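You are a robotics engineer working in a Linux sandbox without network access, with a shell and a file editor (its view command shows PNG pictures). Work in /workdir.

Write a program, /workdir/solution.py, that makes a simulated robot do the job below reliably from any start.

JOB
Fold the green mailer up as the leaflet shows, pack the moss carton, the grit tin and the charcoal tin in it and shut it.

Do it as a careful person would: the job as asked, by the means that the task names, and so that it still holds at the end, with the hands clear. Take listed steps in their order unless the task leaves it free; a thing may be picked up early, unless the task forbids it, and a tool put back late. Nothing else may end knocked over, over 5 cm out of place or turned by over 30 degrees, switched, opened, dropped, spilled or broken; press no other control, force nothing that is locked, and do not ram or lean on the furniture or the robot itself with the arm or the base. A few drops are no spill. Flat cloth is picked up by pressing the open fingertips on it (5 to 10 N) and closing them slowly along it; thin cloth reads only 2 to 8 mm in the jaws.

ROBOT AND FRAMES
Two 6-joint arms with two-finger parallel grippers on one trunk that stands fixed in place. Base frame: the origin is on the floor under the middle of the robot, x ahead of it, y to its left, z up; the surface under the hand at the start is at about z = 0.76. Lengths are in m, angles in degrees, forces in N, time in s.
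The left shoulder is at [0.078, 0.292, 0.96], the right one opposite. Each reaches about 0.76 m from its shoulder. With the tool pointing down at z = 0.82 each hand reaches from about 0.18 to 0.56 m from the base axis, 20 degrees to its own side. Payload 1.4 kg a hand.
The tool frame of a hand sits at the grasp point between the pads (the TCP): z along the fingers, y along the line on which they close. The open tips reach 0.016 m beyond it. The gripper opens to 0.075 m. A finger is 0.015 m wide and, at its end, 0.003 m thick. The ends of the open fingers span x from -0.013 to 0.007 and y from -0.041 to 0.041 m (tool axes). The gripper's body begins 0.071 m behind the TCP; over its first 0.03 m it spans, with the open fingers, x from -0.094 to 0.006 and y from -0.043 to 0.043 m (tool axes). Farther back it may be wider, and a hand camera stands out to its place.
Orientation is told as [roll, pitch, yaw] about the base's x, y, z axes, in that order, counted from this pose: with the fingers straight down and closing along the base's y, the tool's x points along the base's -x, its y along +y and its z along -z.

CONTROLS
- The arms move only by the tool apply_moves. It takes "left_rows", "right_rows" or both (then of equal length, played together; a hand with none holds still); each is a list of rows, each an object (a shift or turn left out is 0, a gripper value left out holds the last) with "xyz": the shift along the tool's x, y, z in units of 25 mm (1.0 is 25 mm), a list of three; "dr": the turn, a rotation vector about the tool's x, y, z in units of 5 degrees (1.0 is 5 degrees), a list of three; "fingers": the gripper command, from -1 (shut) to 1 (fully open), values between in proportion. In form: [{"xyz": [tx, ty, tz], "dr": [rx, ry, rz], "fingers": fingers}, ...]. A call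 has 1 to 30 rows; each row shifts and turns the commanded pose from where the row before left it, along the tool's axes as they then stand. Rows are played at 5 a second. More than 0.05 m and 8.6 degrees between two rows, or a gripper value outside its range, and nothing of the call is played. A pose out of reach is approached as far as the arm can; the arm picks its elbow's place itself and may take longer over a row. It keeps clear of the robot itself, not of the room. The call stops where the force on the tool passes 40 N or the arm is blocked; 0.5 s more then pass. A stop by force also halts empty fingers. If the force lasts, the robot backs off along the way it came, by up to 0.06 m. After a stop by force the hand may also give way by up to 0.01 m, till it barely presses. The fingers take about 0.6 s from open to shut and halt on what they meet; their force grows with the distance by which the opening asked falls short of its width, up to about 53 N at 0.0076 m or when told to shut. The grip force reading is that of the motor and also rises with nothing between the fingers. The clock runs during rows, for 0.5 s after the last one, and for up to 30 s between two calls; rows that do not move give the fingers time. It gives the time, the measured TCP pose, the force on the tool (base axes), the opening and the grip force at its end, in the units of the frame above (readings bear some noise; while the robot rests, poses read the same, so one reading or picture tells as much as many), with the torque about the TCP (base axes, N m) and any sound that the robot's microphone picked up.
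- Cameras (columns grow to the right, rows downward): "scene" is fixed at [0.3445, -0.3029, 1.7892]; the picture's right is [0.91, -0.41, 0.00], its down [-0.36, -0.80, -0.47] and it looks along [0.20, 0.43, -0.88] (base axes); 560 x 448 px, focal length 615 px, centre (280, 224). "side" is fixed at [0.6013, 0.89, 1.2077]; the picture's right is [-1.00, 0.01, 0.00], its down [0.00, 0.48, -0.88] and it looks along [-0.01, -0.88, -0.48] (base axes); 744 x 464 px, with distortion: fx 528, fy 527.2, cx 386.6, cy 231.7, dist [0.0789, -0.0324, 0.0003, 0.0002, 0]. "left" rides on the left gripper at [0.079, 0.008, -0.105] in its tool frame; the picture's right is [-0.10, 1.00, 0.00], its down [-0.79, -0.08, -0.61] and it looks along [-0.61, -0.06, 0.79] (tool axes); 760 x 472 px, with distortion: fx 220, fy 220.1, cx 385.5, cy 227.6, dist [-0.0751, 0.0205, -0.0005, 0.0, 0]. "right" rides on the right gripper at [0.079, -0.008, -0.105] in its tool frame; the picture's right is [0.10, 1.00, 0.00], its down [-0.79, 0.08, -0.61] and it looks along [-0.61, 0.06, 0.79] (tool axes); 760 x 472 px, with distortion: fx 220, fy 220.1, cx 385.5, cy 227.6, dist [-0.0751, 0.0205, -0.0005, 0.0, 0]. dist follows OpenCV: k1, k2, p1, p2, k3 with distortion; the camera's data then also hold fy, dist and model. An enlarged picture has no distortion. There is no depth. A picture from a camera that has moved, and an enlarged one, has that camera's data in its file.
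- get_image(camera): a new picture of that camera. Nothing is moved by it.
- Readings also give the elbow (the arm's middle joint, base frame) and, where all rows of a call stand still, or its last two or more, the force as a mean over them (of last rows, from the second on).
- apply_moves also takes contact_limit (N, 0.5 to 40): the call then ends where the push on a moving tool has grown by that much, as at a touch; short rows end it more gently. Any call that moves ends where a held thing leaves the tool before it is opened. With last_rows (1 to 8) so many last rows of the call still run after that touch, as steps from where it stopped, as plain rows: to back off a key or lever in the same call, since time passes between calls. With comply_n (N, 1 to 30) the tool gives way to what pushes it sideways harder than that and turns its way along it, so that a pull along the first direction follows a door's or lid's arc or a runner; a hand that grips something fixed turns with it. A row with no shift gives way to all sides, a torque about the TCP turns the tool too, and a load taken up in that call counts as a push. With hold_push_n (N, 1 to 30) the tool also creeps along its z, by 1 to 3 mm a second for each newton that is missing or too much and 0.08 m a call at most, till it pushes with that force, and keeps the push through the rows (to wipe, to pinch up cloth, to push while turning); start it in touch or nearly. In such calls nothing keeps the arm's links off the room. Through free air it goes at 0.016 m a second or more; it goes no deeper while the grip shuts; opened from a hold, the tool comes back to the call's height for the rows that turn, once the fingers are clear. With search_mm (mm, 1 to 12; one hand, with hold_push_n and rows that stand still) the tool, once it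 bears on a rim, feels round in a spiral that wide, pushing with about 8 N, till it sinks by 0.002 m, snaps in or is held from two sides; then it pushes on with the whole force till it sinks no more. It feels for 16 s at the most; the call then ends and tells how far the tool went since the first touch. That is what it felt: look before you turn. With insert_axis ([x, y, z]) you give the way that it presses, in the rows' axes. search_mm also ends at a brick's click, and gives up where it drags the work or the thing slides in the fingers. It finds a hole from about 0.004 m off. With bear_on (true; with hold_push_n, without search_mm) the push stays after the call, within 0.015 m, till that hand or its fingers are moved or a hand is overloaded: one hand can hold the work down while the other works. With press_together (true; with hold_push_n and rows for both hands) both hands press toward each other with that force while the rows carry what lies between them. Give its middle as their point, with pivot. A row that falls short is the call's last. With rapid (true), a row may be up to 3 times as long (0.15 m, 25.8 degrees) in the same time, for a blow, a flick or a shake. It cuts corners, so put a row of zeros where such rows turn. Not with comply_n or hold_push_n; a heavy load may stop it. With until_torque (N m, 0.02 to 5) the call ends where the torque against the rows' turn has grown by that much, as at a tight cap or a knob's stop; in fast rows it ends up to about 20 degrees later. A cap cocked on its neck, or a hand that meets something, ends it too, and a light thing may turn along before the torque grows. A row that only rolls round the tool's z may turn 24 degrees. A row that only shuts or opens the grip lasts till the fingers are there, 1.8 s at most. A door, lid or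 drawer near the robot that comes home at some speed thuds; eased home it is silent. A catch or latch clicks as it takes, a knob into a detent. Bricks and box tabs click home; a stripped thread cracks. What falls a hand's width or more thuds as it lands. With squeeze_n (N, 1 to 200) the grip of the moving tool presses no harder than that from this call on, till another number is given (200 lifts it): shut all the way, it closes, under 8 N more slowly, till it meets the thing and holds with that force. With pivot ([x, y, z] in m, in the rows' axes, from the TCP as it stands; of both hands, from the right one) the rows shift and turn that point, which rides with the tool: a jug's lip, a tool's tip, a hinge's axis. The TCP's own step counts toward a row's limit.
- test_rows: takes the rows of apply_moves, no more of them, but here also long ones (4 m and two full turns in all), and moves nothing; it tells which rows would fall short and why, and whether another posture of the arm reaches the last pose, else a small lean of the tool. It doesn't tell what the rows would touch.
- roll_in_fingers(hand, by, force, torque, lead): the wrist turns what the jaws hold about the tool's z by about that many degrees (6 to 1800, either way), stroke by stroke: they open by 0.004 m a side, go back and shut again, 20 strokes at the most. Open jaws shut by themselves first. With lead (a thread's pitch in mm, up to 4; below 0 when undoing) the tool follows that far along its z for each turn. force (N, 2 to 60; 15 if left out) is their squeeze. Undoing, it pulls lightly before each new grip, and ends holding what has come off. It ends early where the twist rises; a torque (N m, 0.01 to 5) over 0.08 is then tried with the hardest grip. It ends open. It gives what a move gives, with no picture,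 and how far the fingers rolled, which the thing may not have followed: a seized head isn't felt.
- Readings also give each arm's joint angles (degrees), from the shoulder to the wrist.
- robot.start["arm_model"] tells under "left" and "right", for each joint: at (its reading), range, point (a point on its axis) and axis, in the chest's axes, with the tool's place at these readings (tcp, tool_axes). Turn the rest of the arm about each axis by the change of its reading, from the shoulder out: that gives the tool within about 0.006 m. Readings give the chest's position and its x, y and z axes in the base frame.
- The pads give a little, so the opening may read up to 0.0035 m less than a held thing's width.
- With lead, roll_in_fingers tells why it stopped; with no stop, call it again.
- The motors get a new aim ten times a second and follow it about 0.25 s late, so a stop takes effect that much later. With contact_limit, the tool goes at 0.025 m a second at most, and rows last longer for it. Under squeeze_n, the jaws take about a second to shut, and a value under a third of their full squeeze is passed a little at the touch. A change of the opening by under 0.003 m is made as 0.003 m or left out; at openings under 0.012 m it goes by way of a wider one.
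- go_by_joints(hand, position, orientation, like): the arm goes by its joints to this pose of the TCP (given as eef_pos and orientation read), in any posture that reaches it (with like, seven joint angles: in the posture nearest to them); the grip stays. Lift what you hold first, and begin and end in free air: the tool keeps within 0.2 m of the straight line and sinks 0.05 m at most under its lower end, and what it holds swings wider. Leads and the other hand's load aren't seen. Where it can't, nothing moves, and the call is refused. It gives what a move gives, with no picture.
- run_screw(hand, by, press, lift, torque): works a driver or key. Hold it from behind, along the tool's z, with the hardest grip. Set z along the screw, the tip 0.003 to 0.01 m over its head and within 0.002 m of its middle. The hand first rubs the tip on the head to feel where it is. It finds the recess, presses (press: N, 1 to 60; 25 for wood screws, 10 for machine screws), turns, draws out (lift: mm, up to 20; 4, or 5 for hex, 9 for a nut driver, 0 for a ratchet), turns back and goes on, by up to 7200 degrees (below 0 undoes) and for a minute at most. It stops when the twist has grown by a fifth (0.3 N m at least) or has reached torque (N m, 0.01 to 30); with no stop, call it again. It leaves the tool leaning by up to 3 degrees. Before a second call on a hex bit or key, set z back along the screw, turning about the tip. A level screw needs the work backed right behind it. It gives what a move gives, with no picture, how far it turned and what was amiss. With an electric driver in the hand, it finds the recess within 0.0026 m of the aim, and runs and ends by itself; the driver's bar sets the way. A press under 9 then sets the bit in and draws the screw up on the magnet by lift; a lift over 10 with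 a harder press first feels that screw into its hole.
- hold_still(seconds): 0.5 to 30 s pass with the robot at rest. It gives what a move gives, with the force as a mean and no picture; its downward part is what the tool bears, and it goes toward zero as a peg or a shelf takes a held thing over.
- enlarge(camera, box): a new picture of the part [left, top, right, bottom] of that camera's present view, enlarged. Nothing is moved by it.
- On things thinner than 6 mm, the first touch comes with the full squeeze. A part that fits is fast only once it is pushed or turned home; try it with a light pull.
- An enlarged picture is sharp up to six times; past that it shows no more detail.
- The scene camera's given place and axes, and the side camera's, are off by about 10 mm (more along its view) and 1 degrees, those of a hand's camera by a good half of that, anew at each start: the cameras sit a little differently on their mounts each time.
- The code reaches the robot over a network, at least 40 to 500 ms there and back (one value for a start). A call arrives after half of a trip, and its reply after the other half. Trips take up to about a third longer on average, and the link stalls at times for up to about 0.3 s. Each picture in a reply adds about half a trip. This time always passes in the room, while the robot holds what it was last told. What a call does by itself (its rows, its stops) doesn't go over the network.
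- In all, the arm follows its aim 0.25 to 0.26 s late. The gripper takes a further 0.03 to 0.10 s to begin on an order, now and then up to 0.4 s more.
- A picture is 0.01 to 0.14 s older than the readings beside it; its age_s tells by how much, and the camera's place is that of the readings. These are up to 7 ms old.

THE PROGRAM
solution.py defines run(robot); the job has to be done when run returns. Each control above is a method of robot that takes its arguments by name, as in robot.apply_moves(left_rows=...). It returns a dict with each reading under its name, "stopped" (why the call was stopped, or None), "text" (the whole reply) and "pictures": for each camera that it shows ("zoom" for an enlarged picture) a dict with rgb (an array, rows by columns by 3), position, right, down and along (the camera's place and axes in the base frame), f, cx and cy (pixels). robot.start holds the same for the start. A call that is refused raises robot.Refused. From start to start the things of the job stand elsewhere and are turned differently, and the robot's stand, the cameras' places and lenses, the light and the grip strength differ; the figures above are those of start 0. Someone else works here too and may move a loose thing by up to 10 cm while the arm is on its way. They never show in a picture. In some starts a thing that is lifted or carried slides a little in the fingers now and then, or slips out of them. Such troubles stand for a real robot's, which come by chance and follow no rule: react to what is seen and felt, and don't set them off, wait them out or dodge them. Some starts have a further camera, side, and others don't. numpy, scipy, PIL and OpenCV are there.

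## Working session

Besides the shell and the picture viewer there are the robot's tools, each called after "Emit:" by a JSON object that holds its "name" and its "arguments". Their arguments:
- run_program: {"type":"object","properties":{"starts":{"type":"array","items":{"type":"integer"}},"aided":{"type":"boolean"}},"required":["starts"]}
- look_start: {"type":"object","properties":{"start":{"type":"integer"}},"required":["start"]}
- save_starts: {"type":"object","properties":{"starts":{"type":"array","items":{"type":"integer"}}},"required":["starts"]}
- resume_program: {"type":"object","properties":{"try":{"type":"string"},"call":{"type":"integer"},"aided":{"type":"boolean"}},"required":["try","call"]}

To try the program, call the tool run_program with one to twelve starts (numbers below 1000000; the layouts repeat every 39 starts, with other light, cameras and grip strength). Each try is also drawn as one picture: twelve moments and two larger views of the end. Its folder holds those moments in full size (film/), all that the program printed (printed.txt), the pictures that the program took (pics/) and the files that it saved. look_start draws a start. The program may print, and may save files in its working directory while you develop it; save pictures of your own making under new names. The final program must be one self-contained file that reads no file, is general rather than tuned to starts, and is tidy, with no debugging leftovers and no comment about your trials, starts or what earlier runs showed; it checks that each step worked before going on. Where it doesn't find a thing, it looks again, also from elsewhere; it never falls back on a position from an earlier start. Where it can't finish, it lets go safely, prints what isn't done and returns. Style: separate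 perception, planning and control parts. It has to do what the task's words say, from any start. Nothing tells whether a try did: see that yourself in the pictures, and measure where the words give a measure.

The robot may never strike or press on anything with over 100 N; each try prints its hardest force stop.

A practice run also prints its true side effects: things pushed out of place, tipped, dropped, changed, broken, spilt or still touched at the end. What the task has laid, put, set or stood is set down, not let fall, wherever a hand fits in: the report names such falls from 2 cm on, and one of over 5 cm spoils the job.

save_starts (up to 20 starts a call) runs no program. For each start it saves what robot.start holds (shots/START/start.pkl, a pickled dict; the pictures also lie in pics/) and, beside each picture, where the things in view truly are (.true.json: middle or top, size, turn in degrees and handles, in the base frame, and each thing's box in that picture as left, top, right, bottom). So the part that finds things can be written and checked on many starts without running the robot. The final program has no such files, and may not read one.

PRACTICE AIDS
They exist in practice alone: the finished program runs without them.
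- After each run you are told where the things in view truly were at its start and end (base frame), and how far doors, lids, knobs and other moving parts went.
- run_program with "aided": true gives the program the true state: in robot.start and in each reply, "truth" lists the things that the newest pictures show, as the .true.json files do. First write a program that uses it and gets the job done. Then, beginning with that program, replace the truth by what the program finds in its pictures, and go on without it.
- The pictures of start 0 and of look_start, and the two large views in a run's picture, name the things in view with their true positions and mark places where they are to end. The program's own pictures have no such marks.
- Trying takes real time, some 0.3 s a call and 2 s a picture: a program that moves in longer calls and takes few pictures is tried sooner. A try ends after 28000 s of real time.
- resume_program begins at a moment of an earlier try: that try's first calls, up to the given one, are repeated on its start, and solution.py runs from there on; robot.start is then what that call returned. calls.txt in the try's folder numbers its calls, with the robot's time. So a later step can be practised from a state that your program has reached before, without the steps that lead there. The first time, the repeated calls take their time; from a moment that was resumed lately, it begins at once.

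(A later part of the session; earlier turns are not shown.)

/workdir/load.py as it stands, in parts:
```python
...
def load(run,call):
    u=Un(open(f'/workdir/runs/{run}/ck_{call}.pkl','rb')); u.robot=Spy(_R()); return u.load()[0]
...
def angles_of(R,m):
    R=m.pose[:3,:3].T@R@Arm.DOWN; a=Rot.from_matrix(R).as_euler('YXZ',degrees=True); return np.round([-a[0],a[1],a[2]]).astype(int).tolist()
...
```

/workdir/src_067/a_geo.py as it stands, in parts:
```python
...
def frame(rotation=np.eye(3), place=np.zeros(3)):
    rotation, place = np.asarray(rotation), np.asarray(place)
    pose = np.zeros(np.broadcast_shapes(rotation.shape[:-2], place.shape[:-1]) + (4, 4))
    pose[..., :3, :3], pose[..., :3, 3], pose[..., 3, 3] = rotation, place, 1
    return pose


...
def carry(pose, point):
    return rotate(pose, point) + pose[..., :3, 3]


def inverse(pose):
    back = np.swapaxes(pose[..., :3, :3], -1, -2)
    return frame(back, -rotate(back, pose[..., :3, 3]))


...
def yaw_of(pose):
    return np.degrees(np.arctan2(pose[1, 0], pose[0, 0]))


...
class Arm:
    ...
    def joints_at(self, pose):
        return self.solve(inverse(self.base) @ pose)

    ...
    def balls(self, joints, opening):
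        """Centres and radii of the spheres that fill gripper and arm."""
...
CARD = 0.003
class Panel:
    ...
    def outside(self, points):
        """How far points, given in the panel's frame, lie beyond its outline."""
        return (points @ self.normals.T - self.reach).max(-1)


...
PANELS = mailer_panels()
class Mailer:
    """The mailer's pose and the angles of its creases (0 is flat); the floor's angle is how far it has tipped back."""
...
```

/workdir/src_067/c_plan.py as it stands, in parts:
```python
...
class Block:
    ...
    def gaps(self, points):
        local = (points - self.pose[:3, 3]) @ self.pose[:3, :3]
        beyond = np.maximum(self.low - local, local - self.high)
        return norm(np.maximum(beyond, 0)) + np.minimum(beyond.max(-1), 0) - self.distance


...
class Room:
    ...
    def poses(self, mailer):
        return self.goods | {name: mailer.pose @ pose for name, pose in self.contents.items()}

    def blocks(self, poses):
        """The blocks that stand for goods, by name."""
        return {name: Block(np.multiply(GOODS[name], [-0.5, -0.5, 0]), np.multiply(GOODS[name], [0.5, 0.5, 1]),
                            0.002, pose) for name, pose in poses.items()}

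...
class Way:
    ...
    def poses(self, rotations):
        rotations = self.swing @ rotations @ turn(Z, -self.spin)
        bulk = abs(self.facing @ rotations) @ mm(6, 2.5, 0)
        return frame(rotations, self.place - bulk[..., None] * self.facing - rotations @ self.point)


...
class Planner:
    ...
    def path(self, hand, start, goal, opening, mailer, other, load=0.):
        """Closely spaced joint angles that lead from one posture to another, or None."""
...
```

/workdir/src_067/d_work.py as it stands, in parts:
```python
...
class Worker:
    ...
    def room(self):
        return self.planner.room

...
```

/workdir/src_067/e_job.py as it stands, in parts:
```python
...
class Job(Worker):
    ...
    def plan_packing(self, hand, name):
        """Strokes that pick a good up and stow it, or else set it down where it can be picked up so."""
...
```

```bash
cd /workdir; ./sm 067 | cut -c1-1100
```

```text
--- runs/067_start39/
fmag0 rfw38 [STOP 43 (left hand): the force on the tool passed] [FAILED 43 Bump(stopped in row 15 (left hand): force on tool passed its limit at 40 N (readings are from after stop); commanded pos] [RECOVER 43] rfw54 smwb106 ll127 rbw154 sfwu172 tlbe179 tlfe204 trbe212 trfe240 rrsw247 lriw259 rlsw299 lliw320 fg349 pmc351 pgt373 pct393 btf415 brw440 blw463 sl505 sl543 sl557 sl571 sl585 [OVER 599 982s real 4229]
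--- runs/067_start41/
fmag0 rfw38 smwb89 ll110 rbw137 sfwu156 tlbe163 tlfe189 trbe197 trfe223 rrsw230 lriw242 rlsw282 lliw303 fg330 pmc332 pgt353 pct374 btf396 brw421 blw444 sl486 [DONE 522 870s real 3751]
--- runs/067_start42/
fmag0 rfw38 smwb100 ll121 rbw148 sfwu166 tlbe173 tlfe199 trbe207 trfe235 rrsw242 lriw254 rlsw294 lliw314 fg342 pmc344 pgt368 pct393 btf419 brw448 blw471 sl517 sl557 sl573 sl587 sl601 [OVER 615 1154s real 4556]
--- runs/067_start45/
fmag0 rfw38 smwb103 ll124 rbw152 sfwu171 tlbe178 tlfe203 trbe211 trfe239 rrsw247 lriw259 [FAILED 259 NoWay(no hand gets at place) [lock_side, roll_over, options, ranked]] [RECOVER 259] smwb274 lriw288 rlsw343 lliw364 fg393 pmc395 pgt415 [STOP 420 (right hand): the held thing left the tool;] [FAILED 421 (grit tin has slipped out of fingers) [pack, put_down]] [RECOVER 421] fg432 pgt434 pct455 btf477 brw502 blw525 [FAILED 533 NoWay(no hand gets at place) [curl_wing, hold_rim, wing_options, finger_options, ranked]] [RECOVER 533] smwb538 blw552 sl590 [DONE 628 980s real 4243]
--- runs/067_start46/
fmag0 rfw38 smwb90 ll111 rbw138 sfwu156 tlbe164 tlfe190 trbe197 trfe225 rrsw233 lriw245 rlsw285 lliw305 fg332 pmc334 pgt355 pct377 btf399 brw424 blw447 sl489 [DONE 527 827s real 3686]
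--- runs/067_start47/
fmag0 rfw38 [STOP 78 (left hand): the force on the tool passed] [FAILED 78 Bump(stopped in row 13 (left hand): force on tool passed its limit at 40 N (readings are from after stop); commanded pos] [RECOVER 78] rfw93 smwb132 ll151 rbw178 sfwu197 tlbe205 tlfe231 trbe238 trfe266 rrsw274 lriw286 rlsw328 lliw349 fg377 pmc379 pgt399 pct419 btf441 brw466 blw489 sl531 [DONE 569 924s real 4163]
--- runs/067_start48/
fmag0 rfw38 [STOP 43 (left hand): the force on the tool passed] [FAILED 43 Bump(stopped in row 14 (left hand): force on tool passed its limit at 40 N (readings are from after stop); commanded pos] [RECOVER 43] rfw54 smwb103 ll123 rbw150 sfwu168 tlbe176 tlfe202 trbe209 trfe237 rrsw246 lriw258 rlsw298 lliw320 fg349 pmc351 pgt371 pct391 btf413 brw438 blw461 sl503 [DONE 541 884s real 3914]
--- runs/067_start50/
fmag0 rfw38 [STOP 78 (left hand): the force on the tool passed] [FAILED 78 Bump(stopped in row 8 (left hand): force on tool passed its limit at 40 N (readings are from after stop); commanded pose] [RECOVER 78] rfw93 smwb147 ll168 rbw195 sfwu213 tlbe220 tlfe245 trbe253 trfe280 rrsw287 lriw299 rlsw339 lliw360 fg387 pmc389 pgt409 pct429 btf451 brw476 blw499 sl541 sl579 smwb601 [FAILED 607 (left hand has not got hold of wall) [set_out, grip]] [RECOVER 607] smwb617 [FAILED 623 (left hand has not got hold of wall) [set_out, grip]] [RECOVER 623] smwb634 [FAILED 640 (left hand has not got hold of wall) [set_out, grip]] [RECOVER 640] smwb649 [FAILED 655 (left hand has not got hold of wall) [set_out, grip]] [RECOVER 655] [OVER 664 1009s real 4338]
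--- runs/067_start52/
fmag0 rfw38 smwb91 ll111 rbw138 sfwu157 tlbe164 tlfe189 trbe197 trfe225 rrsw234 lriw246 rlsw286 lliw306 fg333 pmc335 pgt356 pct377 btf399 brw424 blw447 sl489 [DONE 525 897s real 4025]
--- runs/067_start53/
fmag0 rfw38 smwb89 ll110 rbw137 sfwu156 tlbe164 tlfe189 trbe197 trfe223 rrsw232 lriw244 rlsw284 lliw305 fg334 pmc336 pgt358 pct379 btf401 brw426 blw449 sl491 [DONE 530 988s real 4180]
--- runs/067_start56/
fmag0 rfw38 [STOP 63 (right hand): the force on the tool passed] [FAILED 63 Bump(stopped in row 15 (right hand): force on tool passed its limit at 40 N (readings are from after stop); commanded po] [RECOVER 63] rfw78 smwb117 ll138 rbw165 sfwu183 tlbe190 tlfe216 trbe224 trfe252 rrsw260 lriw272 rlsw312 lliw332 fg359 pmc361 pgt381 pct402 btf424 brw449 blw472 sl514 [DONE 552 956s real 4182]
--- runs/067_start61/
fmag0 rfw38 smwb90 ll110 rbw137 sfwu156 tlbe163 tlfe189 trbe197 trfe224 rrsw232 lriw244 rlsw284 lliw305 fg334 pmc336 pgt356 [STOP 361 (right hand): the held thing left the tool;] [FAILED 362 (grit tin has slipped out of fingers) [pack, put_down]] [RECOVER 362] fg373 pgt375 pct396 [STOP 401 (right hand): the held thing left the tool;] [FAILED 402 (charcoal tin has slipped out of fingers) [pack, put_down]] [RECOVER 402] fg413 pct415 btf437 brw462 blw485 sl527 [DONE 563 1074s real 4352]
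```

```bash
cd /workdir; for s in 39 42 41 45 46 47 48 52 53 56 61; do echo "-- $s"; awk '/== shut/{p=1} p' runs/067_start$s/log.txt | grep -v "TXT\|KEY" | grep "shut [rl] \[-12\|FAILED\|== " | sed -E 's/ +/ /g; s/FR=.*LI=/LI=/; s/real.*//' | cut -c1-170; done
```

```text
-- 39
== shut the lid 505 834s 
== shut the lid 543 886s 
== shut the lid 557 910s 
== shut the lid 571 934s 
== shut the lid 585 958s 
-- 42
== shut the lid 517 972s 
== shut the lid 557 1042s 
== shut the lid 573 1069s 
== shut the lid 587 1098s 
== shut the lid 601 1126s 
-- 41
== shut the lid 486 815s 
-- 45
== shut the lid 590 928s 
-- 46
== shut the lid 489 776s 
-- 47
== shut the lid 531 870s 
-- 48
== shut the lid 503 829s 
-- 52
== shut the lid 489 840s 
-- 53
== shut the lid 491 924s 
-- 56
== shut the lid 514 897s 
-- 61
== shut the lid 527 1008s 
```

```bash
cd /workdir; for s in 39 42 50 41; do echo "-- $s"; awk '/== shut/{p++} p&&p<3' runs/067_start$s/log.txt | grep -v "TXT\|KEY" | sed -E 's/ +/ /g; s/l[fb]e=[^ ]* //g; s/r[fb]e=[^ ]* //g; s/real.*//; s/\[ /[/g' | cut -c1-190 | head -24; done
```

```text
-- 39
== shut the lid 505 834s 
 507 let_go r [-57 -20 37] err [-0.4 -1.2 2.1] P [0.3 1.3 -1.7] op 2.2 
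 509 let_go r [-58 -20 87] err [-2. -3.3 -3.8] P [0.1 0.7 -1. ] op 32.2 
513 850s LOOK ag0.67 [442 101] 1 e0.4/-0.3 mv2 FR=89 BA=93? LI=-3(0) TU=55(52) lw=87 rw=93?
517 855s LOOK ag0.71 [442 101] 0 e0.9/-0.7 mv1 FR=89 BA=93 LI=-4(0) TU=56(52) lw=88 rw=94(90)
 519 run l [1 10 171] err [-1. 1.4 -0.1] P [0.3 -0. -2.4] op 46.2 | box [-0.4 0.1] 0 FR=89 BA=90 LI=9 TU=94 lw=89 rw=90
 521 run l [-3 10 157] err [-0.2 1.4 -0. ] P [0.4 0.1 -2.7] op 46.2 | box [-0.4 0.1] 0 FR=89 BA=91 LI=12 TU=108 lw=89 rw=90
 523 run l [-24 10 134] err [12.8 0.3 4.6] P [-0.9 -0.4 -5. ] op 45.9 | box [-1.4 0.1] 0 FR=89 BA=91 LI=18 TU=121 lw=89 rw=90
 525 run l [-36 10 112] err [19.9 0.2 7.6] P [-1.1 -0.3 -5.3] op 46.2 | box [9.9 0.4] 0 FR=89 BA=91 LI=34 TU=124 lw=89 rw=90
 527 run l [-41 10 95] err [20.7 -0.3 8.6] P [0. -0.7 -5.7] op 46.2 | box [18.5 0.3] 0 FR=89 BA=91 LI=50 TU=119 lw=89 rw=90
 529 run l [-44 10 80] err [15.7 0.2 7. ] P [0.2 0.1 -3.3] op 49.6 | box [19.5 0.3] 0 FR=89 BA=91 LI=63 TU=111 lw=89 rw=90
 531 run l [-46 10 65] err [16.5 -0.4 12.2] P [2.7 -1.5 -6.7] op 54.8 | box [22.3 -0.8] -1 FR=89 BA=91 LI=67 TU=106 lw=89 rw=90
 533 run l [-46 10 65] err [20.4 -1.9 15.9] P [2.7 -1.7 -7.2] op 54.8 | box [25.1 -1.4] -1 FR=89 BA=91 LI=68 TU=108 lw=89 rw=90
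 535 run l [-15 10 74] err [6.7 -1. 10.2] P [-0.5 -0.4 -4.2] op 61.1 | box [-10.4 -0.8] 1 FR=89 BA=91.2 LI=76.3 TU=100 lw=89 rw=90
 537 shut l [-15 10 64] err [8.3 -0.9 19.4] P [3.1 -2.7 -21.9] op 60.7 | box [-10.4 -0.8] 1 FR=89 BA=90.6 LI=77.4 TU=99 lw=89 rw=90
 539 shut l [-15 10 104] err [-2.8 0.5 -2.8] P [0.1 0.3 0.5] op 61.1 | box [-10.4 -0.8] 1 FR=89 BA=90.1 LI=77.1 TU=99 lw=89 rw=90
543 886s LOOK ag0.82 [433 100] 2 e2.0/-0.2 mv10 FR=90 BA=92? LI=88(77) TU=91(99) lw=87 rw=93?
== shut the lid 543 886s 
547 892s LOOK ag0.82 [434 100] 2 e2.4/-0.1 mv1 FR=89 BA=92 LI=77 TU=95(99) lw=87 rw=93
 549 run r [-14 -10 79] err [-1.8 -5. 6.5] P [0.6 1.1 -2.5] op 62.2 | box [-1.9 0.6] 0 FR=89 BA=90.1 LI=77.4 TU=99 lw=89 rw=90
 551 shut r [-15 -10 64] err [1.2 -5.4 21.6] P [1.4 2.3 -18.5] op 62.2 | box [-1.9 0.6] 0 FR=89 BA=90.0 LI=78.2 TU=99 lw=89 rw=90
 553 shut r [-15 -10 104] err [0.5 -4.9 -4.8] P [-1.4 -0.7 4.9] op 62.2 | box [-1.9 0.6] 0 FR=89 BA=89.6 LI=77.4 TU=99 lw=89 rw=90
557 910s LOOK ag0.81 [433 100] 2 e2.0/-0.4 mv0 FR=90 BA=92? LI=88(77) TU=85(99) lw=87 rw=93?
-- 42
== shut the lid 517 972s 
 519 let_go r [-57 -20 37] err [-0.3 -1. 2. ] P [0.9 2.3 -2.4] op 2.4 
 521 let_go r [-58 -20 87] err [0.4 -2.8 -3.3] P [0.3 1.8 -2.1] op 32.3 
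527 992s LOOK ag0.54 [420 53] 0 e1.2/0.6 mv1 FR=90? BA=92? LI=-6(-3) TU=57 lw=89 rw=89
531 1000s LOOK ag0.65 [420 53] 0 e1.6/0.6 mv0 FR=90? BA=92 LI=-7(-3) TU=57 lw=89 rw=90
 533 run r [11 -35 174] err [4.3 -2.2 4.5] P [-0.1 1.7 -5.1] op 46.2 | box [-1.1 -0.4] -1 BA=91 LI=9 TU=84 lw=89 rw=88
 535 run r [5 -35 161] err [-1.4 -2.2 2.7] P [0.7 1.3 -4.8] op 46.2 | box [3.1 -2.6] -1 FR=89 BA=91 LI=6 TU=111 lw=89 rw=88
 537 run r [-22 -35 135] err [10.2 -1.6 1.9] P [-0.8 1.3 -5.7] op 45.6 | box [-2.6 -2.6] -1 FR=89 BA=91 LI=14 TU=128 lw=89 rw=88
 539 run r [-34 -35 113] err [19.7 -0.5 4. ] P [-1.2 1.1 -5.9] op 45.9 | box [8.1 -0.9] -1 FR=89 BA=91 LI=29 TU=130 lw=89 rw=88
 541 run r [-39 -35 97] err [25. 1.2 8. ] P [-1.4 0.4 -4.5] op 45.9 | box [17.6 -0.8] -1 FR=89 BA=91 LI=40 TU=129 lw=89 rw=88
 543 run r [-43 -35 82] err [25.9 2.7 13.8] P [-0.3 0.8 -5.5] op 46.9 | box [22.8 0.9] -1 FR=89 BA=91 LI=51 TU=126 lw=89 rw=88
 545 run r [-45 -35 67] err [23.9 2.9 16.2] P [1. 1.4 -6.2] op 52.4 | box [22.4 2.2] -1 FR=89 BA=91 LI=63 TU=122 lw=89 rw=88
 547 run r [-45 -35 67] err [21.6 2.8 14.7] P [1. 1. -5.6] op 52.4 | box [20.9 2.5] -1 FR=89 BA=91 LI=68 TU=120 lw=89 rw=89
 549 run r [-14 -35 75] err [10. -0. 9.] P [-0.4 1.7 -5.5] op 62.2 | box [-2.1 -0.4] -1 FR=89 BA=91.2 LI=76.2 TU=100 lw=89 rw=89
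 551 shut r [-14 -35 66] err [10.5 0.5 18.6] P [2. 4.2 -21.8] op 61.9 | box [-2.1 -0.4] -1 FR=89 BA=90.9 LI=77.1 TU=100 lw=89 rw=89
 553 shut r [-14 -35 106] err [0.2 -2.3 -4.4] P [0. 0.2 -0.3] op 62.2 | box [-2.1 -0.4] -1 FR=89 BA=90.4 LI=76.6 TU=100 lw=89 rw=89
557 1042s LOOK ag0.58 [420 52] -1 e2.4/-0.3 mv2 FR=89 BA=95? LI=92(77) TU=91(100) lw=89 rw=89?
== shut the lid 557 1042s 
561 1049s LOOK ag0.72 [421 53] -1 e3.7/-0.1 mv2 FR=89 BA=93 LI=77 TU=90(100) lw=89 rw=89
 563 run r [-13 -10 80] err [-1. -3.5 4.9] P [1.2 1.3 -4.5] op 62.2 | box [-2.4 -0.1] 0 FR=89 BA=90.5 LI=76.9 TU=100 lw=89 rw=89
 565 shut r [-14 -10 66] err [1.4 -3.4 19.3] P [1.9 2. -21.9] op 61.9 | box [-2.4 -0.1] 0 FR=89 BA=90.4 LI=77.7 TU=99 lw=89 rw=89
 567 shut r [-14 -10 106] err [0.4 -4.4 -6.7] P [-0.4 0.4 1. ] op 62.2 | box [-2.4 -0.1] 0 FR=89 BA=90.0 LI=77.0 TU=99 lw=89 rw=89
573 1069s LOOK ag0.59 [421 52] -1 e3.7/-0.2 mv1 FR=90? BA=95? LI=96(77) TU=91(99) lw=89 rw=89
-- 50
== shut the lid 541 841s 
 543 let_go r [-57 -20 37] err [0.2 -0.3 1.5] P [-0.1 0.4 -0.8] op 2.4 
 545 let_go r [-58 -20 87] err [-1.5 -1.9 -4.6] P [-0.4 -0.8 0.2] op 32.3 
549 856s LOOK ag0.83 [427 65] -1 e2.2/-0.9 mv1 FR=88 BA=93? LI=-6(-2) TU=54 lw=89 rw=91
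553 861s LOOK ag0.88 [426 65] -1 e1.3/-0.8 mv1 FR=89? BA=92 LI=-5(-2) TU=53 lw=89 rw=91
 555 run r [6 -35 173] err [5.1 -2.7 6.1] P [-0.5 0.5 -3. ] op 46.2 | box [-2.2 -0.5] 1 FR=89 BA=91 LI=12 TU=74 lw=88 rw=89
 557 run r [1 -35 160] err [-4.9 -5.7 9.4] P [1.3 2.4 -5.7] op 46.6 | box [2.9 -3.1] 1 FR=89 BA=91 LI=25 TU=90 lw=88 rw=89
 559 run r [-24 -35 134] err [-6.5 -6.6 -10.5] P [0.6 0.2 -2.8] op 46.6 | box [19.7 4.3] 9 FR=89 BA=91 LI=59 TU=68 lw=88 rw=89
 561 run r [-36 -35 112] err [-4.5 -9.9 -16.2] P [0.1 -0.6 -1.2] op 46.2 | box [18.8 3.7] 9 FR=89 BA=91 LI=67 TU=64 lw=89 rw=89
 563 run r [-41 -35 95] err [-3. -13.6 -17.8] P [0.2 -0.4 -0.6] op 46.2 | box [20. 0.6] 9 FR=89 BA=91 LI=68 TU=64 lw=89 rw=89
 565 run r [-44 -35 80] err [0.3 -18. -18.9] P [0. -0.1 0.1] op 49.3 | box [21.6 -3.6] 9 FR=89 BA=91.2 LI=73.7 TU=64 lw=89 rw=89
 567 run r [-46 -35 65] err [7.5 -14.1 -7.7] P [1.3 1.5 -2.9] op 54.2 | box [31.9 -1.9] 8 FR=89 BA=91.2 LI=73.5 TU=64 lw=89 rw=89
 569 run r [-46 -35 65] err [10.8 -10.5 -5. ] P [0.2 0.2 -1.4] op 54.2 | box [38.1 2.5] 8 FR=89 BA=91.2 LI=75.2 TU=63 lw=89 rw=89
 571 run r [-15 -35 74] err [-0.6 -2.1 2.9] P [-1.3 -1. -0.9] op 60.4 | box [24.6 12.9] 5 FR=90 BA=91.2 LI=85.9 TU=46 rw=89
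 573 shut r [-15 -35 64] err [-0.1 -1.2 9.9] P [1.6 2. -16.6] op 62.9 | box [25.6 13. ] 5 FR=91 BA=91.0 LI=87.4 TU=28 rw=89
 575 shut r [-15 -35 104] err [2.5 1.2 -2. ] P [-1.1 -1.6 1.8] op 63.2 | box [25.6 13. ] 5 FR=91 BA=91.1 LI=71.3 TU=41 lw=89 rw=89
579 893s LOOK ag0.92 [454 77] 4 e1.9/-0.4 mv38 FR=89 BA=93? LI=53 TU=41 lw=89 rw=91?
== shut the lid 579 893s 
583 900s LOOK ag0.91 [454 76] 4 e1.6/-0.4 mv0 FR=90 BA=93? LI=53 TU=41 lw=89 rw=90
 585 run r [-62 -35 81] err [8. -1.7 0.6] P [-0.1 -0.1 2.1] op 61.0 | box [19.5 5.2] 7 FR=91 BA=91 LI=69 TU=59 lw=89 rw=89
 587 run r [-54 -35 70] err [10.4 -1.7 2.4] P [0.2 0. 1.6] op 64.3 | box [31.7 6.3] 8 FR=91 BA=91.0 LI=72.2 TU=60 lw=89 rw=89
 589 run r [-46 -35 65] err [11.8 -0.6 -7.6] P [-1.2 -0.6 1.6] op 54.2 | box [38.7 6.8] 9 FR=91 BA=91.0 LI=81.9 TU=56 lw=89 rw=89
 591 run r [-46 -35 65] err [11.4 -1.7 -8.6] P [-1.4 -0.6 2.3] op 54.2 | box [42.5 7.8] 9 FR=91 BA=91.1 LI=77.9 TU=54 lw=89 rw=89
 593 run r [-15 -35 74] err [-2.6 -1.6 -0.3] P [-1.1 0. -0.2] op 60.4 | box [25.7 7.8] 7 FR=91 LI=86.1 TU=50 lw=89 rw=89
-- 41
== shut the lid 486 815s 
 488 let_go r [-56 -20 37] err [0.7 2.7 0.5] P [-0.6 -1.8 1. ] op 2.2 
 490 let_go r [-56 -20 87] err [-2.6 -0.4 -3.7] P [-0.3 -1.3 1. ] op 32.2 
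494 831s LOOK ag0.71 [417 24] -2 e0.1/-0.6 mv1 FR=90? BA=91? TU=56 lw=92(88) rw=90
498 836s LOOK ag0.71 [417 24] -2 e0.4/-0.2 mv1 FR=91? BA=91 TU=55 lw=93(88) rw=90
 500 run r [5 -10 172] err [4.1 1.7 4.4] P [-0.1 0.5 -4. ] op 46.2 | box [0. 0.1] 1 FR=90 BA=91 LI=10 TU=87 lw=88 rw=89
 502 run r [0 -10 158] err [1.1 1.1 0.9] P [0.4 0.3 -4.3] op 46.5 | box [4.1 1.8] 1 FR=90 BA=91 LI=9 TU=113 lw=88 rw=89
 504 run r [-20 -10 136] err [10.4 1.7 2.2] P [-1.5 -1. -2.9] op 43.4 | box [1.1 1.2] 1 FR=90 BA=91 LI=17 TU=125 lw=88 rw=89
 506 run r [-32 -10 114] err [16.8 2.4 4.9] P [-1.5 -0.1 -4.4] op 44.0 | box [10.4 1.8] 1 FR=90 BA=91 LI=32 TU=127 lw=88 rw=89
 508 run r [-38 -10 98] err [18.2 3.6 6.7] P [-1.5 -1. -3. ] op 45.1 | box [15.8 2.4] -0 FR=90 BA=91 LI=46 TU=125 lw=88 rw=89
 510 run r [-42 -10 83] err [16.3 3.1 9.9] P [0.4 0.4 -5. ] op 48.4 | box [15.8 2.4] -0 FR=90 BA=91 LI=54 TU=120 lw=88 rw=89
 512 run r [-44 -10 68] err [16.7 4.5 12.4] P [1.3 0.6 -5. ] op 51.8 | box [19.2 4.5] -0 FR=90 BA=91 LI=66 TU=116 lw=89 rw=89
 514 run r [-13 -10 76] err [5. 2.3 2. ] P [-2.5 -1.7 0.6] op 63.3 | box [-3.1 0.9] -1 FR=89 BA=91.2 LI=83.4 TU=96 lw=89 rw=89
 516 shut r [-13 -10 67] err [6.9 0.7 4.1] P [-1.7 -1.1 -11.6] op 63.3 | box [-3.1 0.9] -1 FR=89 BA=91.2 LI=91.3 TU=88 lw=89 rw=89
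 518 shut r [-13 -10 107] err [-1.1 -1.1 -3.4] P [-0.7 -1. 2.4] op 63.3 | box [-3.1 0.9] -1 FR=89 BA=91.2 LI=91.2 TU=88 rw=89
522 870s LOOK ag0.79 [413 26] -4 e1.6/-0.3 mv8 FR=91? BA=94? LI=91? TU=85? lw=92(89) rw=90
DONE 522 870s 
```

```bash
cd /workdir; for s in 39 42 50 41 47 56; do echo "-- $s"; awk '/== pack the moss/{p=1} /== bend the tuck/{p=0} p' runs/067_start$s/log.txt | grep "put_down\| run \|good [a-z]* 4" | sed -E 's/ +/ /g; s/\[ /[/g' | cut -c1-120 | tail -16; done; ls runs/067_start39/
```

```text
-- 39
 383 put_down r [4 27 13] err [-1.5 -2.9 -1.4] P [-0.3 -0.1 1.5] op 41.8 
 384 run r [4 1 13] err [-1.7 0.6 -2. ] P [-0.5 -0.5 1.3] op 41.8 
 385 run r [4 1 10] err [-1.8 1. 1.4] P [0.2 -0.1 -1.7] op 41.8 
 387 put_down r [4 1 90] err [-2.5 -1.6 -6.9] P [-1.3 -0.8 3.2] op 47.0 
 good char 4 q0.70 [235. -207.] -0 err [1.4 -1.5] -90 z6 0
 good moss 4 q0.92 [11. -58.] 7 err [1.3 -5.1] -0 z3 0
 good grit 4 q0.55 [1. -0.] 2 err [-0.6 -1.3] 0 z3 0
 403 put_down r [10 55 13] err [2. -1.8 7.5] P [-0.4 -0.1 0.7] op 50.0 
 404 run r [10 45 13] err [2.4 8.4 7.5] P [-0. -0.5 -1.1] op 50.0 
 405 run r [10 45 13] err [5.2 14.2 14.8] P [-0.7 -1.4 -0.8] op 50.0 
 406 run r [10 45 13] err [9.1 20.2 21.8] P [-0.5 -1.4 -2. ] op 50.0 
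 407 run r [10 45 10] err [3.1 5.2 9.5] P [-2.2 -2.3 1.3] op 50.0 
 409 put_down r [10 45 90] err [-2.1 -3.1 -6.9] P [-1.4 -1.2 3.1] op 55.9 
 good moss 4 q0.91 [11. -62.] 4 err [1.3 -5.3] -0 z3 0
 good char 4 q0.57 [16. 49.] -0 err [1.5 -1.3] 84 z3 0
 good grit 4 q0.69 [2. -17.] 1 err [0.5 -6.3] 2 z3 0
-- 42
 381 run r [4 1 13] err [1.4 2.7 -1.8] P [0.1 -0.2 -0.6] op 41.8 
 382 run r [4 1 13] err [0.8 1.3 -3.4] P [-0.3 -0.2 0.3] op 41.8 
 383 run r [4 1 10] err [-0.5 -0.9 1.6] P [0.1 0.1 -1.5] op 41.8 
 385 put_down r [4 1 90] err [0.1 -1.9 -5.2] P [-0.6 -0.1 1.6] op 46.9 
 good moss 4 q0.89 [11. -57.] 7 err [1.1 -3. ] -0 z3 0
 good char 4 q0.44 [91. -198.] -1 err [1.9 -0.8] 30 z6 0
 good grit 4 q0.47 [3. -5.] 3 err [0.3 -3.9] 1 z3 0
 405 put_down r [10 55 13] err [-0. 0.4 4.6] P [0.7 0.6 -1.6] op 50.0 
 406 run r [10 45 13] err [1.7 9.4 4. ] P [0.2 -0.6 -1.3] op 50.0 
 407 run r [10 45 13] err [4.5 12.7 8.1] P [0.3 -0.6 -2.1] op 50.0 
 408 run r [10 45 13] err [7.1 15.3 12.4] P [0.1 -0.8 -2.3] op 50.0 
 409 run r [10 45 10] err [2. 3.4 6.1] P [-1.1 -1.2 0.2] op 50.0 
 411 put_down r [10 45 90] err [-0.9 -0.5 -5.1] P [-0.3 -0.3 1.1] op 56.1 
 good moss 4 q0.92 [10. -67.] 2 err [1. -7.2] -1 z3 0
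 good char 4 q0.57 [10. 46.] 1 err [0.7 -0.2] 83 z3 0
 good grit 4 q0.62 [1. -20.] 4 err [0.3 -5.2] 3 z3 0
-- 50
 419 put_down r [4 27 13] err [-2.3 -1.8 -1.1] P [-0.9 -0.8 2.9] op 41.7 
 420 run r [4 1 13] err [0.1 2.2 -1.8] P [-1. -0.9 1.8] op 41.7 
 421 run r [4 1 10] err [0.2 2.7 1. ] P [-0.4 -0.5 -0.8] op 41.7 
 423 put_down r [4 1 90] err [-1.4 -2.2 -6.5] P [-1.6 -0.9 3.9] op 46.7 
 good char 4 q0.69 [-25. -346.] 0 err [-3.2 1.2] 27 z6 0
 good moss 4 q0.53 [7. -55.] 7 err [-0.5 -2. ] 1 z3 0
 good grit 4 q0.36 [1. -2.] -2 err [-2.4 -1.7] -3 z3 0
 439 put_down r [10 55 13] err [2.4 1.1 7.4] P [-0.6 -0.5 0.4] op 49.8 
 440 run r [10 45 13] err [2.2 6.9 3.2] P [-1.2 -1.6 1.2] op 49.8 
 441 run r [10 45 13] err [4.1 10.2 6.7] P [-1.1 -1.7 0.7] op 49.8 
 442 run r [10 45 13] err [6.1 13. 10.1] P [-0.8 -1.4 -0.4] op 49.8 
 443 run r [10 45 10] err [0.8 2.6 5.6] P [-1. -1.3 0.1] op 49.8 
 445 put_down r [10 45 90] err [-3.2 -3.3 -8.1] P [-1.4 -1.6 3.6] op 55.8 
 good char 4 q0.50 [9. 52.] 1 err [0.5 0.1] -12 z3 0
 good moss 4 q0.53 [6. -56.] 7 err [0.3 -2.9] 2 z3 0
 good grit 4 q0.43 [3. -5.] -10 err [-1.1 -2.4] -9 z3 0
-- 41
 364 run r [4 1 13] err [-2. 3.6 -1.4] P [0.7 -0.3 -1.1] op 41.7 
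 365 run r [4 1 13] err [-3.2 3.9 -2.6] P [1.1 -0.3 -1.7] op 41.7 
 366 run r [4 1 10] err [-1.9 1.2 1.8] P [0.1 -0.3 -1.6] op 41.7 
 368 put_down r [4 1 90] err [-2.5 -1.9 -4.4] P [-0.9 -0.4 2.3] op 46.8 
 good moss 4 q0.88 [9. -51.] 8 err [0.4 0.7] 2 z3 0
 good char 4 q0.59 [5. -347.] 0 err [-1.3 2.1] 51 z6 0
 good grit 4 q0.57 [8. -4.] 3 err [0. -4.3] 3 z3 0
 384 put_down r [10 55 13] err [1.4 3.3 9.4] P [1. 0.8 -2.7] op 49.8 
 385 run r [10 45 13] err [3. 13.6 9.3] P [0.5 -0.6 -2.1] op 49.8 
 386 run r [10 45 13] err [7.6 18.1 13.4] P [-0.2 -1.2 -1.9] op 49.8 
 387 run r [10 45 13] err [11.9 22.8 20.9] P [-0.7 -1.7 -2.2] op 50.1 
 388 run r [10 45 10] err [2.1 6. 8.4] P [-0. -0.3 -2.4] op 49.8 
 390 put_down r [10 45 90] err [-3. -0.1 -7. ] P [-0.4 -0.6 1.6] op 56.0 
 good char 4 q0.75 [11. 53.] 2 err [0.2 2.2] 16 z3 0
 good moss 4 q0.87 [7. -55.] 8 err [0.5 -0.3] 3 z3 0
 good grit 4 q0.63 [7. -11.] -1 err [0.7 -4.4] 1 z3 0
-- 47
 409 put_down r [4 27 13] err [-0.9 -2.9 -0. ] P [-0.1 0.3 0.2] op 41.8 
 410 run r [4 1 13] err [0.6 2.1 -1.1] P [0.4 -0.1 -0.6] op 41.8 
 411 run r [4 1 10] err [0.8 2.6 1.8] P [1.2 0.4 -3.6] op 41.8 
 413 put_down r [4 1 90] err [-1. -1.2 -4.3] P [-0.3 -0.2 1.2] op 46.8 
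 good moss 4 q0.69 [4. -53.] 6 err [0.7 -1.3] -3 z3 0
 good char 4 q0.55 [-66. -311.] -2 err [3.4 0.2] 55 z6 0
 good grit 4 q0.48 [5. -1.] -4 err [3.1 -1.3] -6 z3 0
 429 put_down r [10 55 13] err [3.7 2. 6.9] P [1.3 1.3 -3.3] op 49.7 
 430 run r [10 45 13] err [6. 10.7 6.9] P [-0.3 -1. -0.3] op 49.7 
 431 run r [10 45 13] err [11.8 14.8 11.7] P [-0.7 -1.5 -0.6] op 49.7 
 432 run r [10 45 13] err [17.6 17.7 17.2] P [-0.8 -1.4 -1.6] op 49.7 
 433 run r [10 45 10] err [3.7 2.5 5.3] P [0.6 0.4 -3.5] op 49.7 
 435 put_down r [10 45 90] err [-1.4 -2.3 -5.6] P [-1.2 -1. 2.4] op 55.7 
 good moss 4 q0.64 [5. -60.] 1 err [1.7 -4.1] -3 z3 0
 good char 4 q0.55 [8. 49.] 1 err [0. 1.] 59 z3 0
 good grit 4 q0.54 [9. -23.] 89 err [2.5 -16. ] -87 z3 0
-- 56
 392 run r [4 1 13] err [-0.8 4.7 -0. ] P [-0.3 -0.7 -0.1] op 41.9 
 393 run r [4 1 13] err [-0.2 5.6 -0.2] P [-0.1 -0.6 -0.6] op 41.9 
 394 run r [4 1 10] err [-0.5 1.7 2.6] P [-0.1 -0.3 -1.2] op 41.9 
 396 put_down r [4 1 90] err [-0.8 -1.9 -4.3] P [-0.4 -0.1 1. ] op 46.9 
 good moss 4 q0.88 [10. -55.] 9 err [1.8 -2.8] 1 z3 0
 good char 4 q0.60 [45. -183.] 0 err [2.4 -1.9] 1 z6 0
 good grit 4 q0.47 [6. -1.] 0 err [0.3 -2. ] -2 z3 0
 412 put_down r [10 55 13] err [0.6 0.3 6.6] P [-0.5 -0.4 0.4] op 49.6 
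 413 run r [10 45 13] err [1.8 10.5 6. ] P [-0.7 -1.7 0.3] op 49.6 
 414 run r [10 45 13] err [4.7 15. 10.6] P [-0.5 -1.6 -0.6] op 49.6 
 415 run r [10 45 13] err [7.1 18.3 15.5] P [-0.6 -1.8 -1.1] op 49.6 
 416 run r [10 45 10] err [1.3 3.9 7.3] P [-0.9 -1.2 -0.5] op 49.6 
 418 put_down r [10 45 90] err [-4.4 -6.1 -9. ] P [-2.5 -2.5 5.3] op 56.6 
 good moss 4 q0.87 [9. -56.] 7 err [1.7 -3.8] -1 z3 0
 good grit 4 q0.55 [6. -7.] -7 err [1.2 -3.2] -6 z3 0
 good char 4 q0.49 [12. 54.] -0 err [-0.6 -0.7] 20 z3 0
calls.txt
ck_0.pkl
ck_106.pkl
ck_127.pkl
ck_154.pkl
ck_172.pkl
ck_179.pkl
ck_204.pkl
ck_212.pkl
ck_240.pkl
ck_247.pkl
ck_259.pkl
ck_299.pkl
ck_320.pkl
ck_349.pkl
ck_351.pkl
ck_373.pkl
ck_38.pkl
ck_393.pkl
ck_415.pkl
ck_440.pkl
ck_463.pkl
ck_505.pkl
ck_54.pkl
ck_543.pkl
ck_557.pkl
ck_571.pkl
ck_585.pkl
film
film.png
log.txt
looks.pkl
pics
printed.txt
solution.py
```

```bash
cd /workdir; export OMP_NUM_THREADS=1; cat load.py | head -30; grep -n "LOOK" runs/067_start39/log.txt | sed -n '/^[0-9]*:3[6-9][0-9] /p;/^[0-9]*:4[01][0-9] /p' | cut -c1-150; ls runs/067_start39/pics | sed -n '/^39[0-9]\|^40[0-9]\|^41[0-5]/p' | tr '\n' ' '
```

```text
# offline: from load import *; job=load('062_start9',256); L=looks('062_start9')
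import sys,pickle,glob,io,os,json
_src=''.join(open(f).read() for f in sorted(glob.glob('/workdir/src/*.py')))
LAST='';CHECK='';PEEK=[];CKPT=False;LIMIT=1e9
exec(_src+open('/workdir/dev.py').read().replace("open('log.txt','a')","sys.stdout"))
sight_mailer=_sight; locate_good=_locate; Hands.follow=_follow
from scipy.spatial.transform import Rotation as Rot
from PIL import Image
class _R:
    start={}; Refused=Exception
def load(run,call):
    u=Un(open(f'/workdir/runs/{run}/ck_{call}.pkl','rb')); u.robot=Spy(_R()); return u.load()[0]
def looks(run):
    f=open(f'/workdir/runs/{run}/looks.pkl','rb'); L=[]
    while True:
        try: L.append(pickle.load(f))
        except EOFError: return L
def picture(run,tag):
    n,c=tag; F=sorted(glob.glob(f'/workdir/runs/{run}/pics/*.png')); calls=[l.split() for l in open(f'/workdir/runs/{run}/calls.txt')]
    k=[int(x[0]) for x in calls if x[-1] in('get_image','enlarge')]; F=[f for f in F if not os.path.basename(f).startswith('000')]
    f=F[k.index(n)-(len(k)-len(F))]; assert c in f,(f,tag); d=json.load(open(f[:-4]+'.json')); d['rgb']=np.array(Image.open(f).convert('RGB')); return d
def views_of(run,k):
    V=[]
    for i,(tag,pose,bl) in enumerate(k['views']):
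        v=View(picture(run,tag)); v.pose=pose; v.blockers=bl
        if tag[1] in SIDE: v.doubt=np.r_[[0.002]*3,[0.5]*3]
        V.append(v)
    return V
def angles_of(R,m):
    R=m.pose[:3,:3].T@R@Arm.DOWN; a=Rot.from_matrix(R).as_euler('YXZ',degrees=True); return np.round([-a[0],a[1],a[2]]).astype(int).tolist()
526:360 617s LOOK ag0.87 [443 101] -0 e0.8/-0.0 mv0  FR=90 BA=88
549:371 635s LOOK ag0.86 [443 100] 0 e0.6/0.4 mv2  FR=89 BA=89?
567:382 655s LOOK ag0.83 [442  99] 1 e0.1/0.5 mv1  FR=90 BA=88
584:391 672s LOOK ag0.85 [443  99] 0 e0.7/0.4 mv1  FR=90 BA=89?
602:402 705s LOOK ag0.78 [443  99] 1 e0.8/0.5 mv0  FR=89 BA=89
625:413 724s LOOK ag0.86 [442 101] 0 e0.9/-0.6 mv2  FR=89 BA=89?
632:419 730s LOOK ag0.81 [442 101] 0 e0.7/-0.6 mv0  FR=89 BA=88
390_left.json 390_left.png 391_right.json 391_right.png 392_scene.json 392_scene.png 393_right.json 393_right.png 395_right.json 395_right.png 400_zoom.json 400_zoom.png 401_left.json 401_left.png 402_right.json 402_right.png 412_zoom.json 412_zoom.png 413_left.json 413_left.png 414_right.json 414_right.png 415_scene.json 415_scene.png 
```

```bash
cd /workdir; export OMP_NUM_THREADS=1; cat > /tmp/c1.py <<'E'
import sys; sys.path.insert(0,'/workdir')
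from load import *
for run,c in (('067_start39',393),('067_start42',393),('067_start41',374)):
    j=load(run,c); import builtins; 
    globals()['JOB']=j
    pick,put,ok=j.plan_packing('right','charcoal tin')
    w=put.ways[2]; P=put.poses[2]; arm=j.arms['right']
    print(run,'orient',angles_of(P[:3,:3],j.mailer),'grasp',angles_of(put.rotation,Mailer(np.eye(4))),'heading %.0f'%yaw_of(inverse(j.mailer.pose)@frame(w.swing)),'margin',put.margin*1000)
    for k in (2,3,4):
        w=put.ways[k]; c_,r=arm.balls(arm.joints_at(put.poses[k]),w.opening); L=carry(inverse(j.mailer.pose),c_)*1000; out=[]
        for n,f in j.mailer.frames.items():
            l=(c_-f[:3,3])@f[:3,:3]; g=np.hypot(np.maximum(PANELS[n].outside(l),0),l[...,2])-CARD/2-r; i=g.argmin()
            if g[i]<.008: out.append('%s %.1f ball%d %s'%(n,g[i]*1000,i,np.round(L[i])))
        for n,b in j.room.blocks(j.room.poses(j.mailer)).items():
            g=b.gaps(c_)+.002-r; i=g.argmin()
            if g[i]<.008: out.append('%s %.1f ball%d %s'%(n,g[i]*1000,i,np.round(L[i])))
        print('  ',k,' | '.join(out))
E
python3 /tmp/c1.py; python3 - <<'E'
from PIL import Image
a=[Image.open(f'/workdir/runs/067_start39/pics/{n}.png').convert('RGB') for n in ('400_zoom','412_zoom','414_right')]
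H=420; a=[i.resize((int(i.width*H/i.height),H)) for i in a]; o=Image.new('RGB',(sum(i.width for i in a),H)); x=0
for i in a: o.paste(i,(x,0)); x+=i.width
o.save('/tmp/v.png')
E
```

```text
067_start39 orient [37, 16, 20] grasp [40, 0, 0] heading 25 margin -7.326573630772351
   2 floor 6.9 ball1 [-5. 78. 12.] | front 0.1 ball18 [-47.  70.  73.] | lid 7.7 ball45 [ 40.  28. 127.] | left front ear 3.7 ball10 [-2. 82. 55.] | left back ear 4.9 ball10 [-2. 82. 55.] | left outer 2.7 ball13 [-4. 83. 72.] | left top -2.5 ball13 [-4. 83. 72.] | left inner -2.5 ball13 [-4. 83. 72.] | grit tin 1.4 ball28 [ 8. 23. 26.]
   3 floor 6.9 ball1 [-5. 68. 12.] | front 0.1 ball18 [-47.  60.  73.] | lid 7.7 ball45 [ 40.  18. 127.] | left top 5.5 ball13 [-4. 73. 72.] | left inner 5.5 ball13 [-4. 73. 72.] | grit tin -6.2 ball25 [13. 16. 18.]
   4 floor 3.9 ball1 [-5. 68.  9.] | front -1.4 ball18 [-47.  60.  70.] | lid 7.6 ball45 [ 40.  18. 124.] | left top 4.6 ball13 [-4. 73. 69.] | left inner 4.6 ball13 [-4. 73. 69.] | grit tin -7.4 ball25 [13. 16. 15.]
067_start42 orient [32, 14, 21] grasp [35, 0, 0] heading 25 margin -8.052538334199001
   2 floor 7.2 ball1 [-5. 78. 12.] | front 5.1 ball18 [-42.  72.  77.] | lid -5.3 ball45 [ 49.  32. 125.] | left front ear 4.0 ball10 [ 1. 83. 55.] | left back ear 2.2 ball10 [ 1. 83. 55.] | left outer 0.7 ball13 [ 0. 85. 72.] | left top -3.5 ball13 [ 0. 85. 72.] | left inner -3.5 ball13 [ 0. 85. 72.] | grit tin 6.0 ball28 [ 9. 23. 28.]
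   3 floor 7.2 ball1 [-5. 68. 12.] | front 5.1 ball18 [-42.  62.  77.] | lid -5.3 ball45 [ 49.  22. 125.] | left top 3.4 ball13 [ 0. 75. 72.] | left inner 3.4 ball13 [ 0. 75. 72.] | grit tin -2.1 ball25 [13. 16. 19.]
   4 floor 4.2 ball1 [-5. 68.  9.] | front 3.4 ball18 [-42.  62.  74.] | lid -5.1 ball45 [ 49.  22. 122.] | left top 2.4 ball13 [ 0. 75. 69.] | left inner 2.4 ball13 [ 0. 75. 69.] | grit tin -2.1 ball25 [13. 16. 16.]
067_start41 orient [30, 19, 30] grasp [35, 0, 0] heading 35 margin -5.324595704501275
   2 floor 7.2 ball1 [-9. 75. 12.] | front 2.9 ball18 [-44.  63.  77.] | lid -6.0 ball45 [ 52.  39. 125.] | left front ear 4.1 ball10 [-4. 81. 55.] | left back ear 6.4 ball10 [-4. 81. 55.] | left outer 2.6 ball13 [-5. 83. 72.] | left top -2.6 ball13 [-5. 83. 72.] | left inner -2.6 ball13 [-5. 83. 72.] | grit tin 5.3 ball28 [15. 24. 28.]
   3 floor 7.2 ball1 [-9. 65. 12.] | front 2.9 ball18 [-44.  53.  77.] | lid -6.0 ball45 [ 52.  29. 125.] | left top 5.4 ball13 [-5. 73. 72.] | left inner 5.4 ball13 [-5. 73. 72.] | grit tin -2.3 ball25 [18. 17. 19.]
   4 floor 4.2 ball1 [-9. 65.  9.] | front 0.9 ball18 [-44.  53.  74.] | lid -5.9 ball45 [ 52.  29. 122.] | left top 4.6 ball13 [-5. 73. 69.] | left inner 4.6 ball13 [-5. 73. 69.] | grit tin -2.3 ball25 [18. 17. 16.]
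```

View /tmp/v.png

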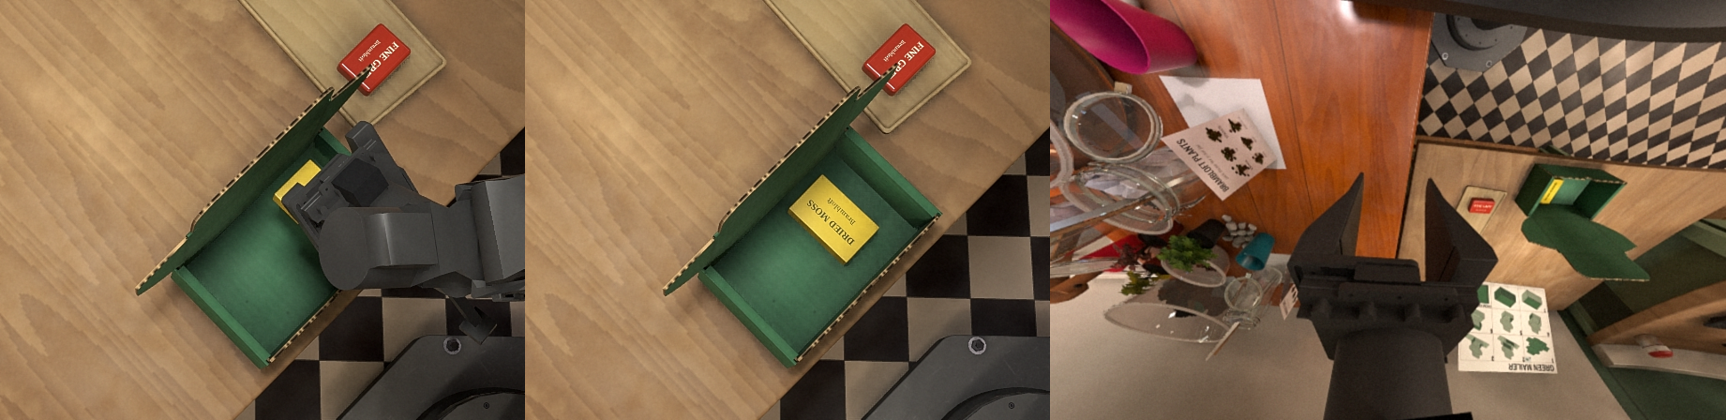

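```bash
cd /workdir; for d in runs/066*/ runs/067*/; do echo -n "${d:5:11} "; awk '/== shut/{p++} p==1' $d/log.txt | grep " run [rl] " | head -4 | sed -E 's/.* run ([rl]) \[ *(-?[0-9]+) +(-?[0-9]+) +[0-9]+\] err \[ *([^ ]+) +[^ ]+ +([^] ]+) *\].*/&@\1\3 \4,\5/' | awk -F@ '{match($1,/LI=[-0-9.]+/); a=substr($1,RSTART+3,RLENGTH-3); match($1,/TU=[0-9]+/); b=substr($1,RSTART+3,RLENGTH-3); printf "%s L%s T%s | ", $2,a,b}'; echo; done | grep "|"
```

```text
066_start40 r-10 -0.7,1.9 L7 T91 | r-10 -0.4,1.8 L11 T107 | r-10 10.7,3.9 L14 T125 | r-10 19.7,5.9 L28 T131 | 
066_start43 r-10 1.5,2.7 L9 T91 | r-10 0.6,2.6 L6 T111 | r-10 13.4,2.3 L15 T128 | r-10 22.4,4. L31 T129 | 
066_start44 l35 0.2,0.5 L8 T93 | l35 0.,-0. L12 T112 | l35 9.3,2. L15 T124 | l35 15.7,6.1 L30 T126 | 
066_start45 r-35 2.5,1.7 L8 T94 | r-35 3.,2.7 L13 T109 | r-35 9.5,10.1 L20 T115 | r-35 5.1,5.4 L50 T112 | 
066_start54 r-35 3.7,3.7 L12 T84 | r-35 -1.4,3.1 L8 T108 | r-35 11.,2.8 L15 T128 | r-35 19.3,3.7 L32 T129 | 
066_start58 r-35 -1.8,-0.1 L8 T96 | r-35 -1.,0.3 L11 T110 | r-35 10.7,3.2 L16 T125 | r-35 17.,5.6 L30 T129 | 
066_start59 r-10 0.5,1.6 L5 T90 | r-10 -0.5,2.9 L10 T105 | r-10 10.8,3.6 L16 T124 | r-10 19.6,4.9 L31 T130 | 
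066_start60 r-35 1.3,0.6 L5 T94 | r-35 -0.3,1.2 L10 T107 | r-35 12.4,0.4 L16 T127 | r-35 21.2,3.4 L31 T128 | 
067_start39 l10 -1.,-0.1 L9 T94 | l10 -0.2,-0. L12 T108 | l10 12.8,4.6 L18 T121 | l10 19.9,7.6 L34 T124 | 
067_start41 r-10 4.1,4.4 L10 T87 | r-10 1.1,0.9 L9 T113 | r-10 10.4,2.2 L17 T125 | r-10 16.8,4.9 L32 T127 | 
067_start42 r-35 4.3,4.5 L9 T84 | r-35 -1.4,2.7 L6 T111 | r-35 10.2,1.9 L14 T128 | r-35 19.7,4. L29 T130 | 
067_start45 l10 0.2,0.5 L8 T93 | l10 -0.2,1.1 L12 T108 | l10 6.3,2.9 L21 T119 | l10 10.5,5.4 L36 T123 | 
067_start46 r-10 -0.3,0.5 L9 T94 | r-10 0.5,0.4 L6 T111 | r-10 9.6,2.8 L16 T124 | r-10 15.8,3.5 L33 T128 | 
067_start47 r-10 0.6,2.2 L9 T91 | r-10 -0.1,2.8 L8 T108 | r-10 11.9,1.4 L15 T129 | r-10 21.2,2.9 L29 T130 | 
067_start48 r-35 0.7,-0.1 L7 T94 | r-35 1.3,1. L11 T109 | r-35 11.7,1.8 L16 T124 | r-35 19.3,5. L31 T125 | 
067_start50 r-35 5.1,6.1 L12 T74 | r-35 -4.9,9.4 L25 T90 | r-35 -6.5,-10.5 L59 T68 | r-35 -4.5,-16.2 L67 T64 | 
067_start52 r-35 2.8,4. L11 T84 | r-35 -0.6,2.4 L8 T110 | r-35 10.,2.7 L16 T127 | r-35 17.2,5.1 L32 T128 | 
067_start53 r-10 -0.5,1.5 L8 T94 | r-10 -2.4,0.7 L12 T112 | r-10 9.4,0.2 L13 T130 | r-10 18.4,3.8 L27 T131 | 
067_start56 r-10 2.2,3.6 L11 T88 | r-10 1.1,3. L8 T111 | r-10 9.5,3.2 L16 T125 | r-10 14.,3.9 L31 T128 | 
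067_start61 r-35 -1.4,0.3 L6 T93 | r-35 -1.6,0.7 L11 T109 | r-35 12.2,2.2 L16 T125 | r-35 21.,4.6 L31 T127 | 
```

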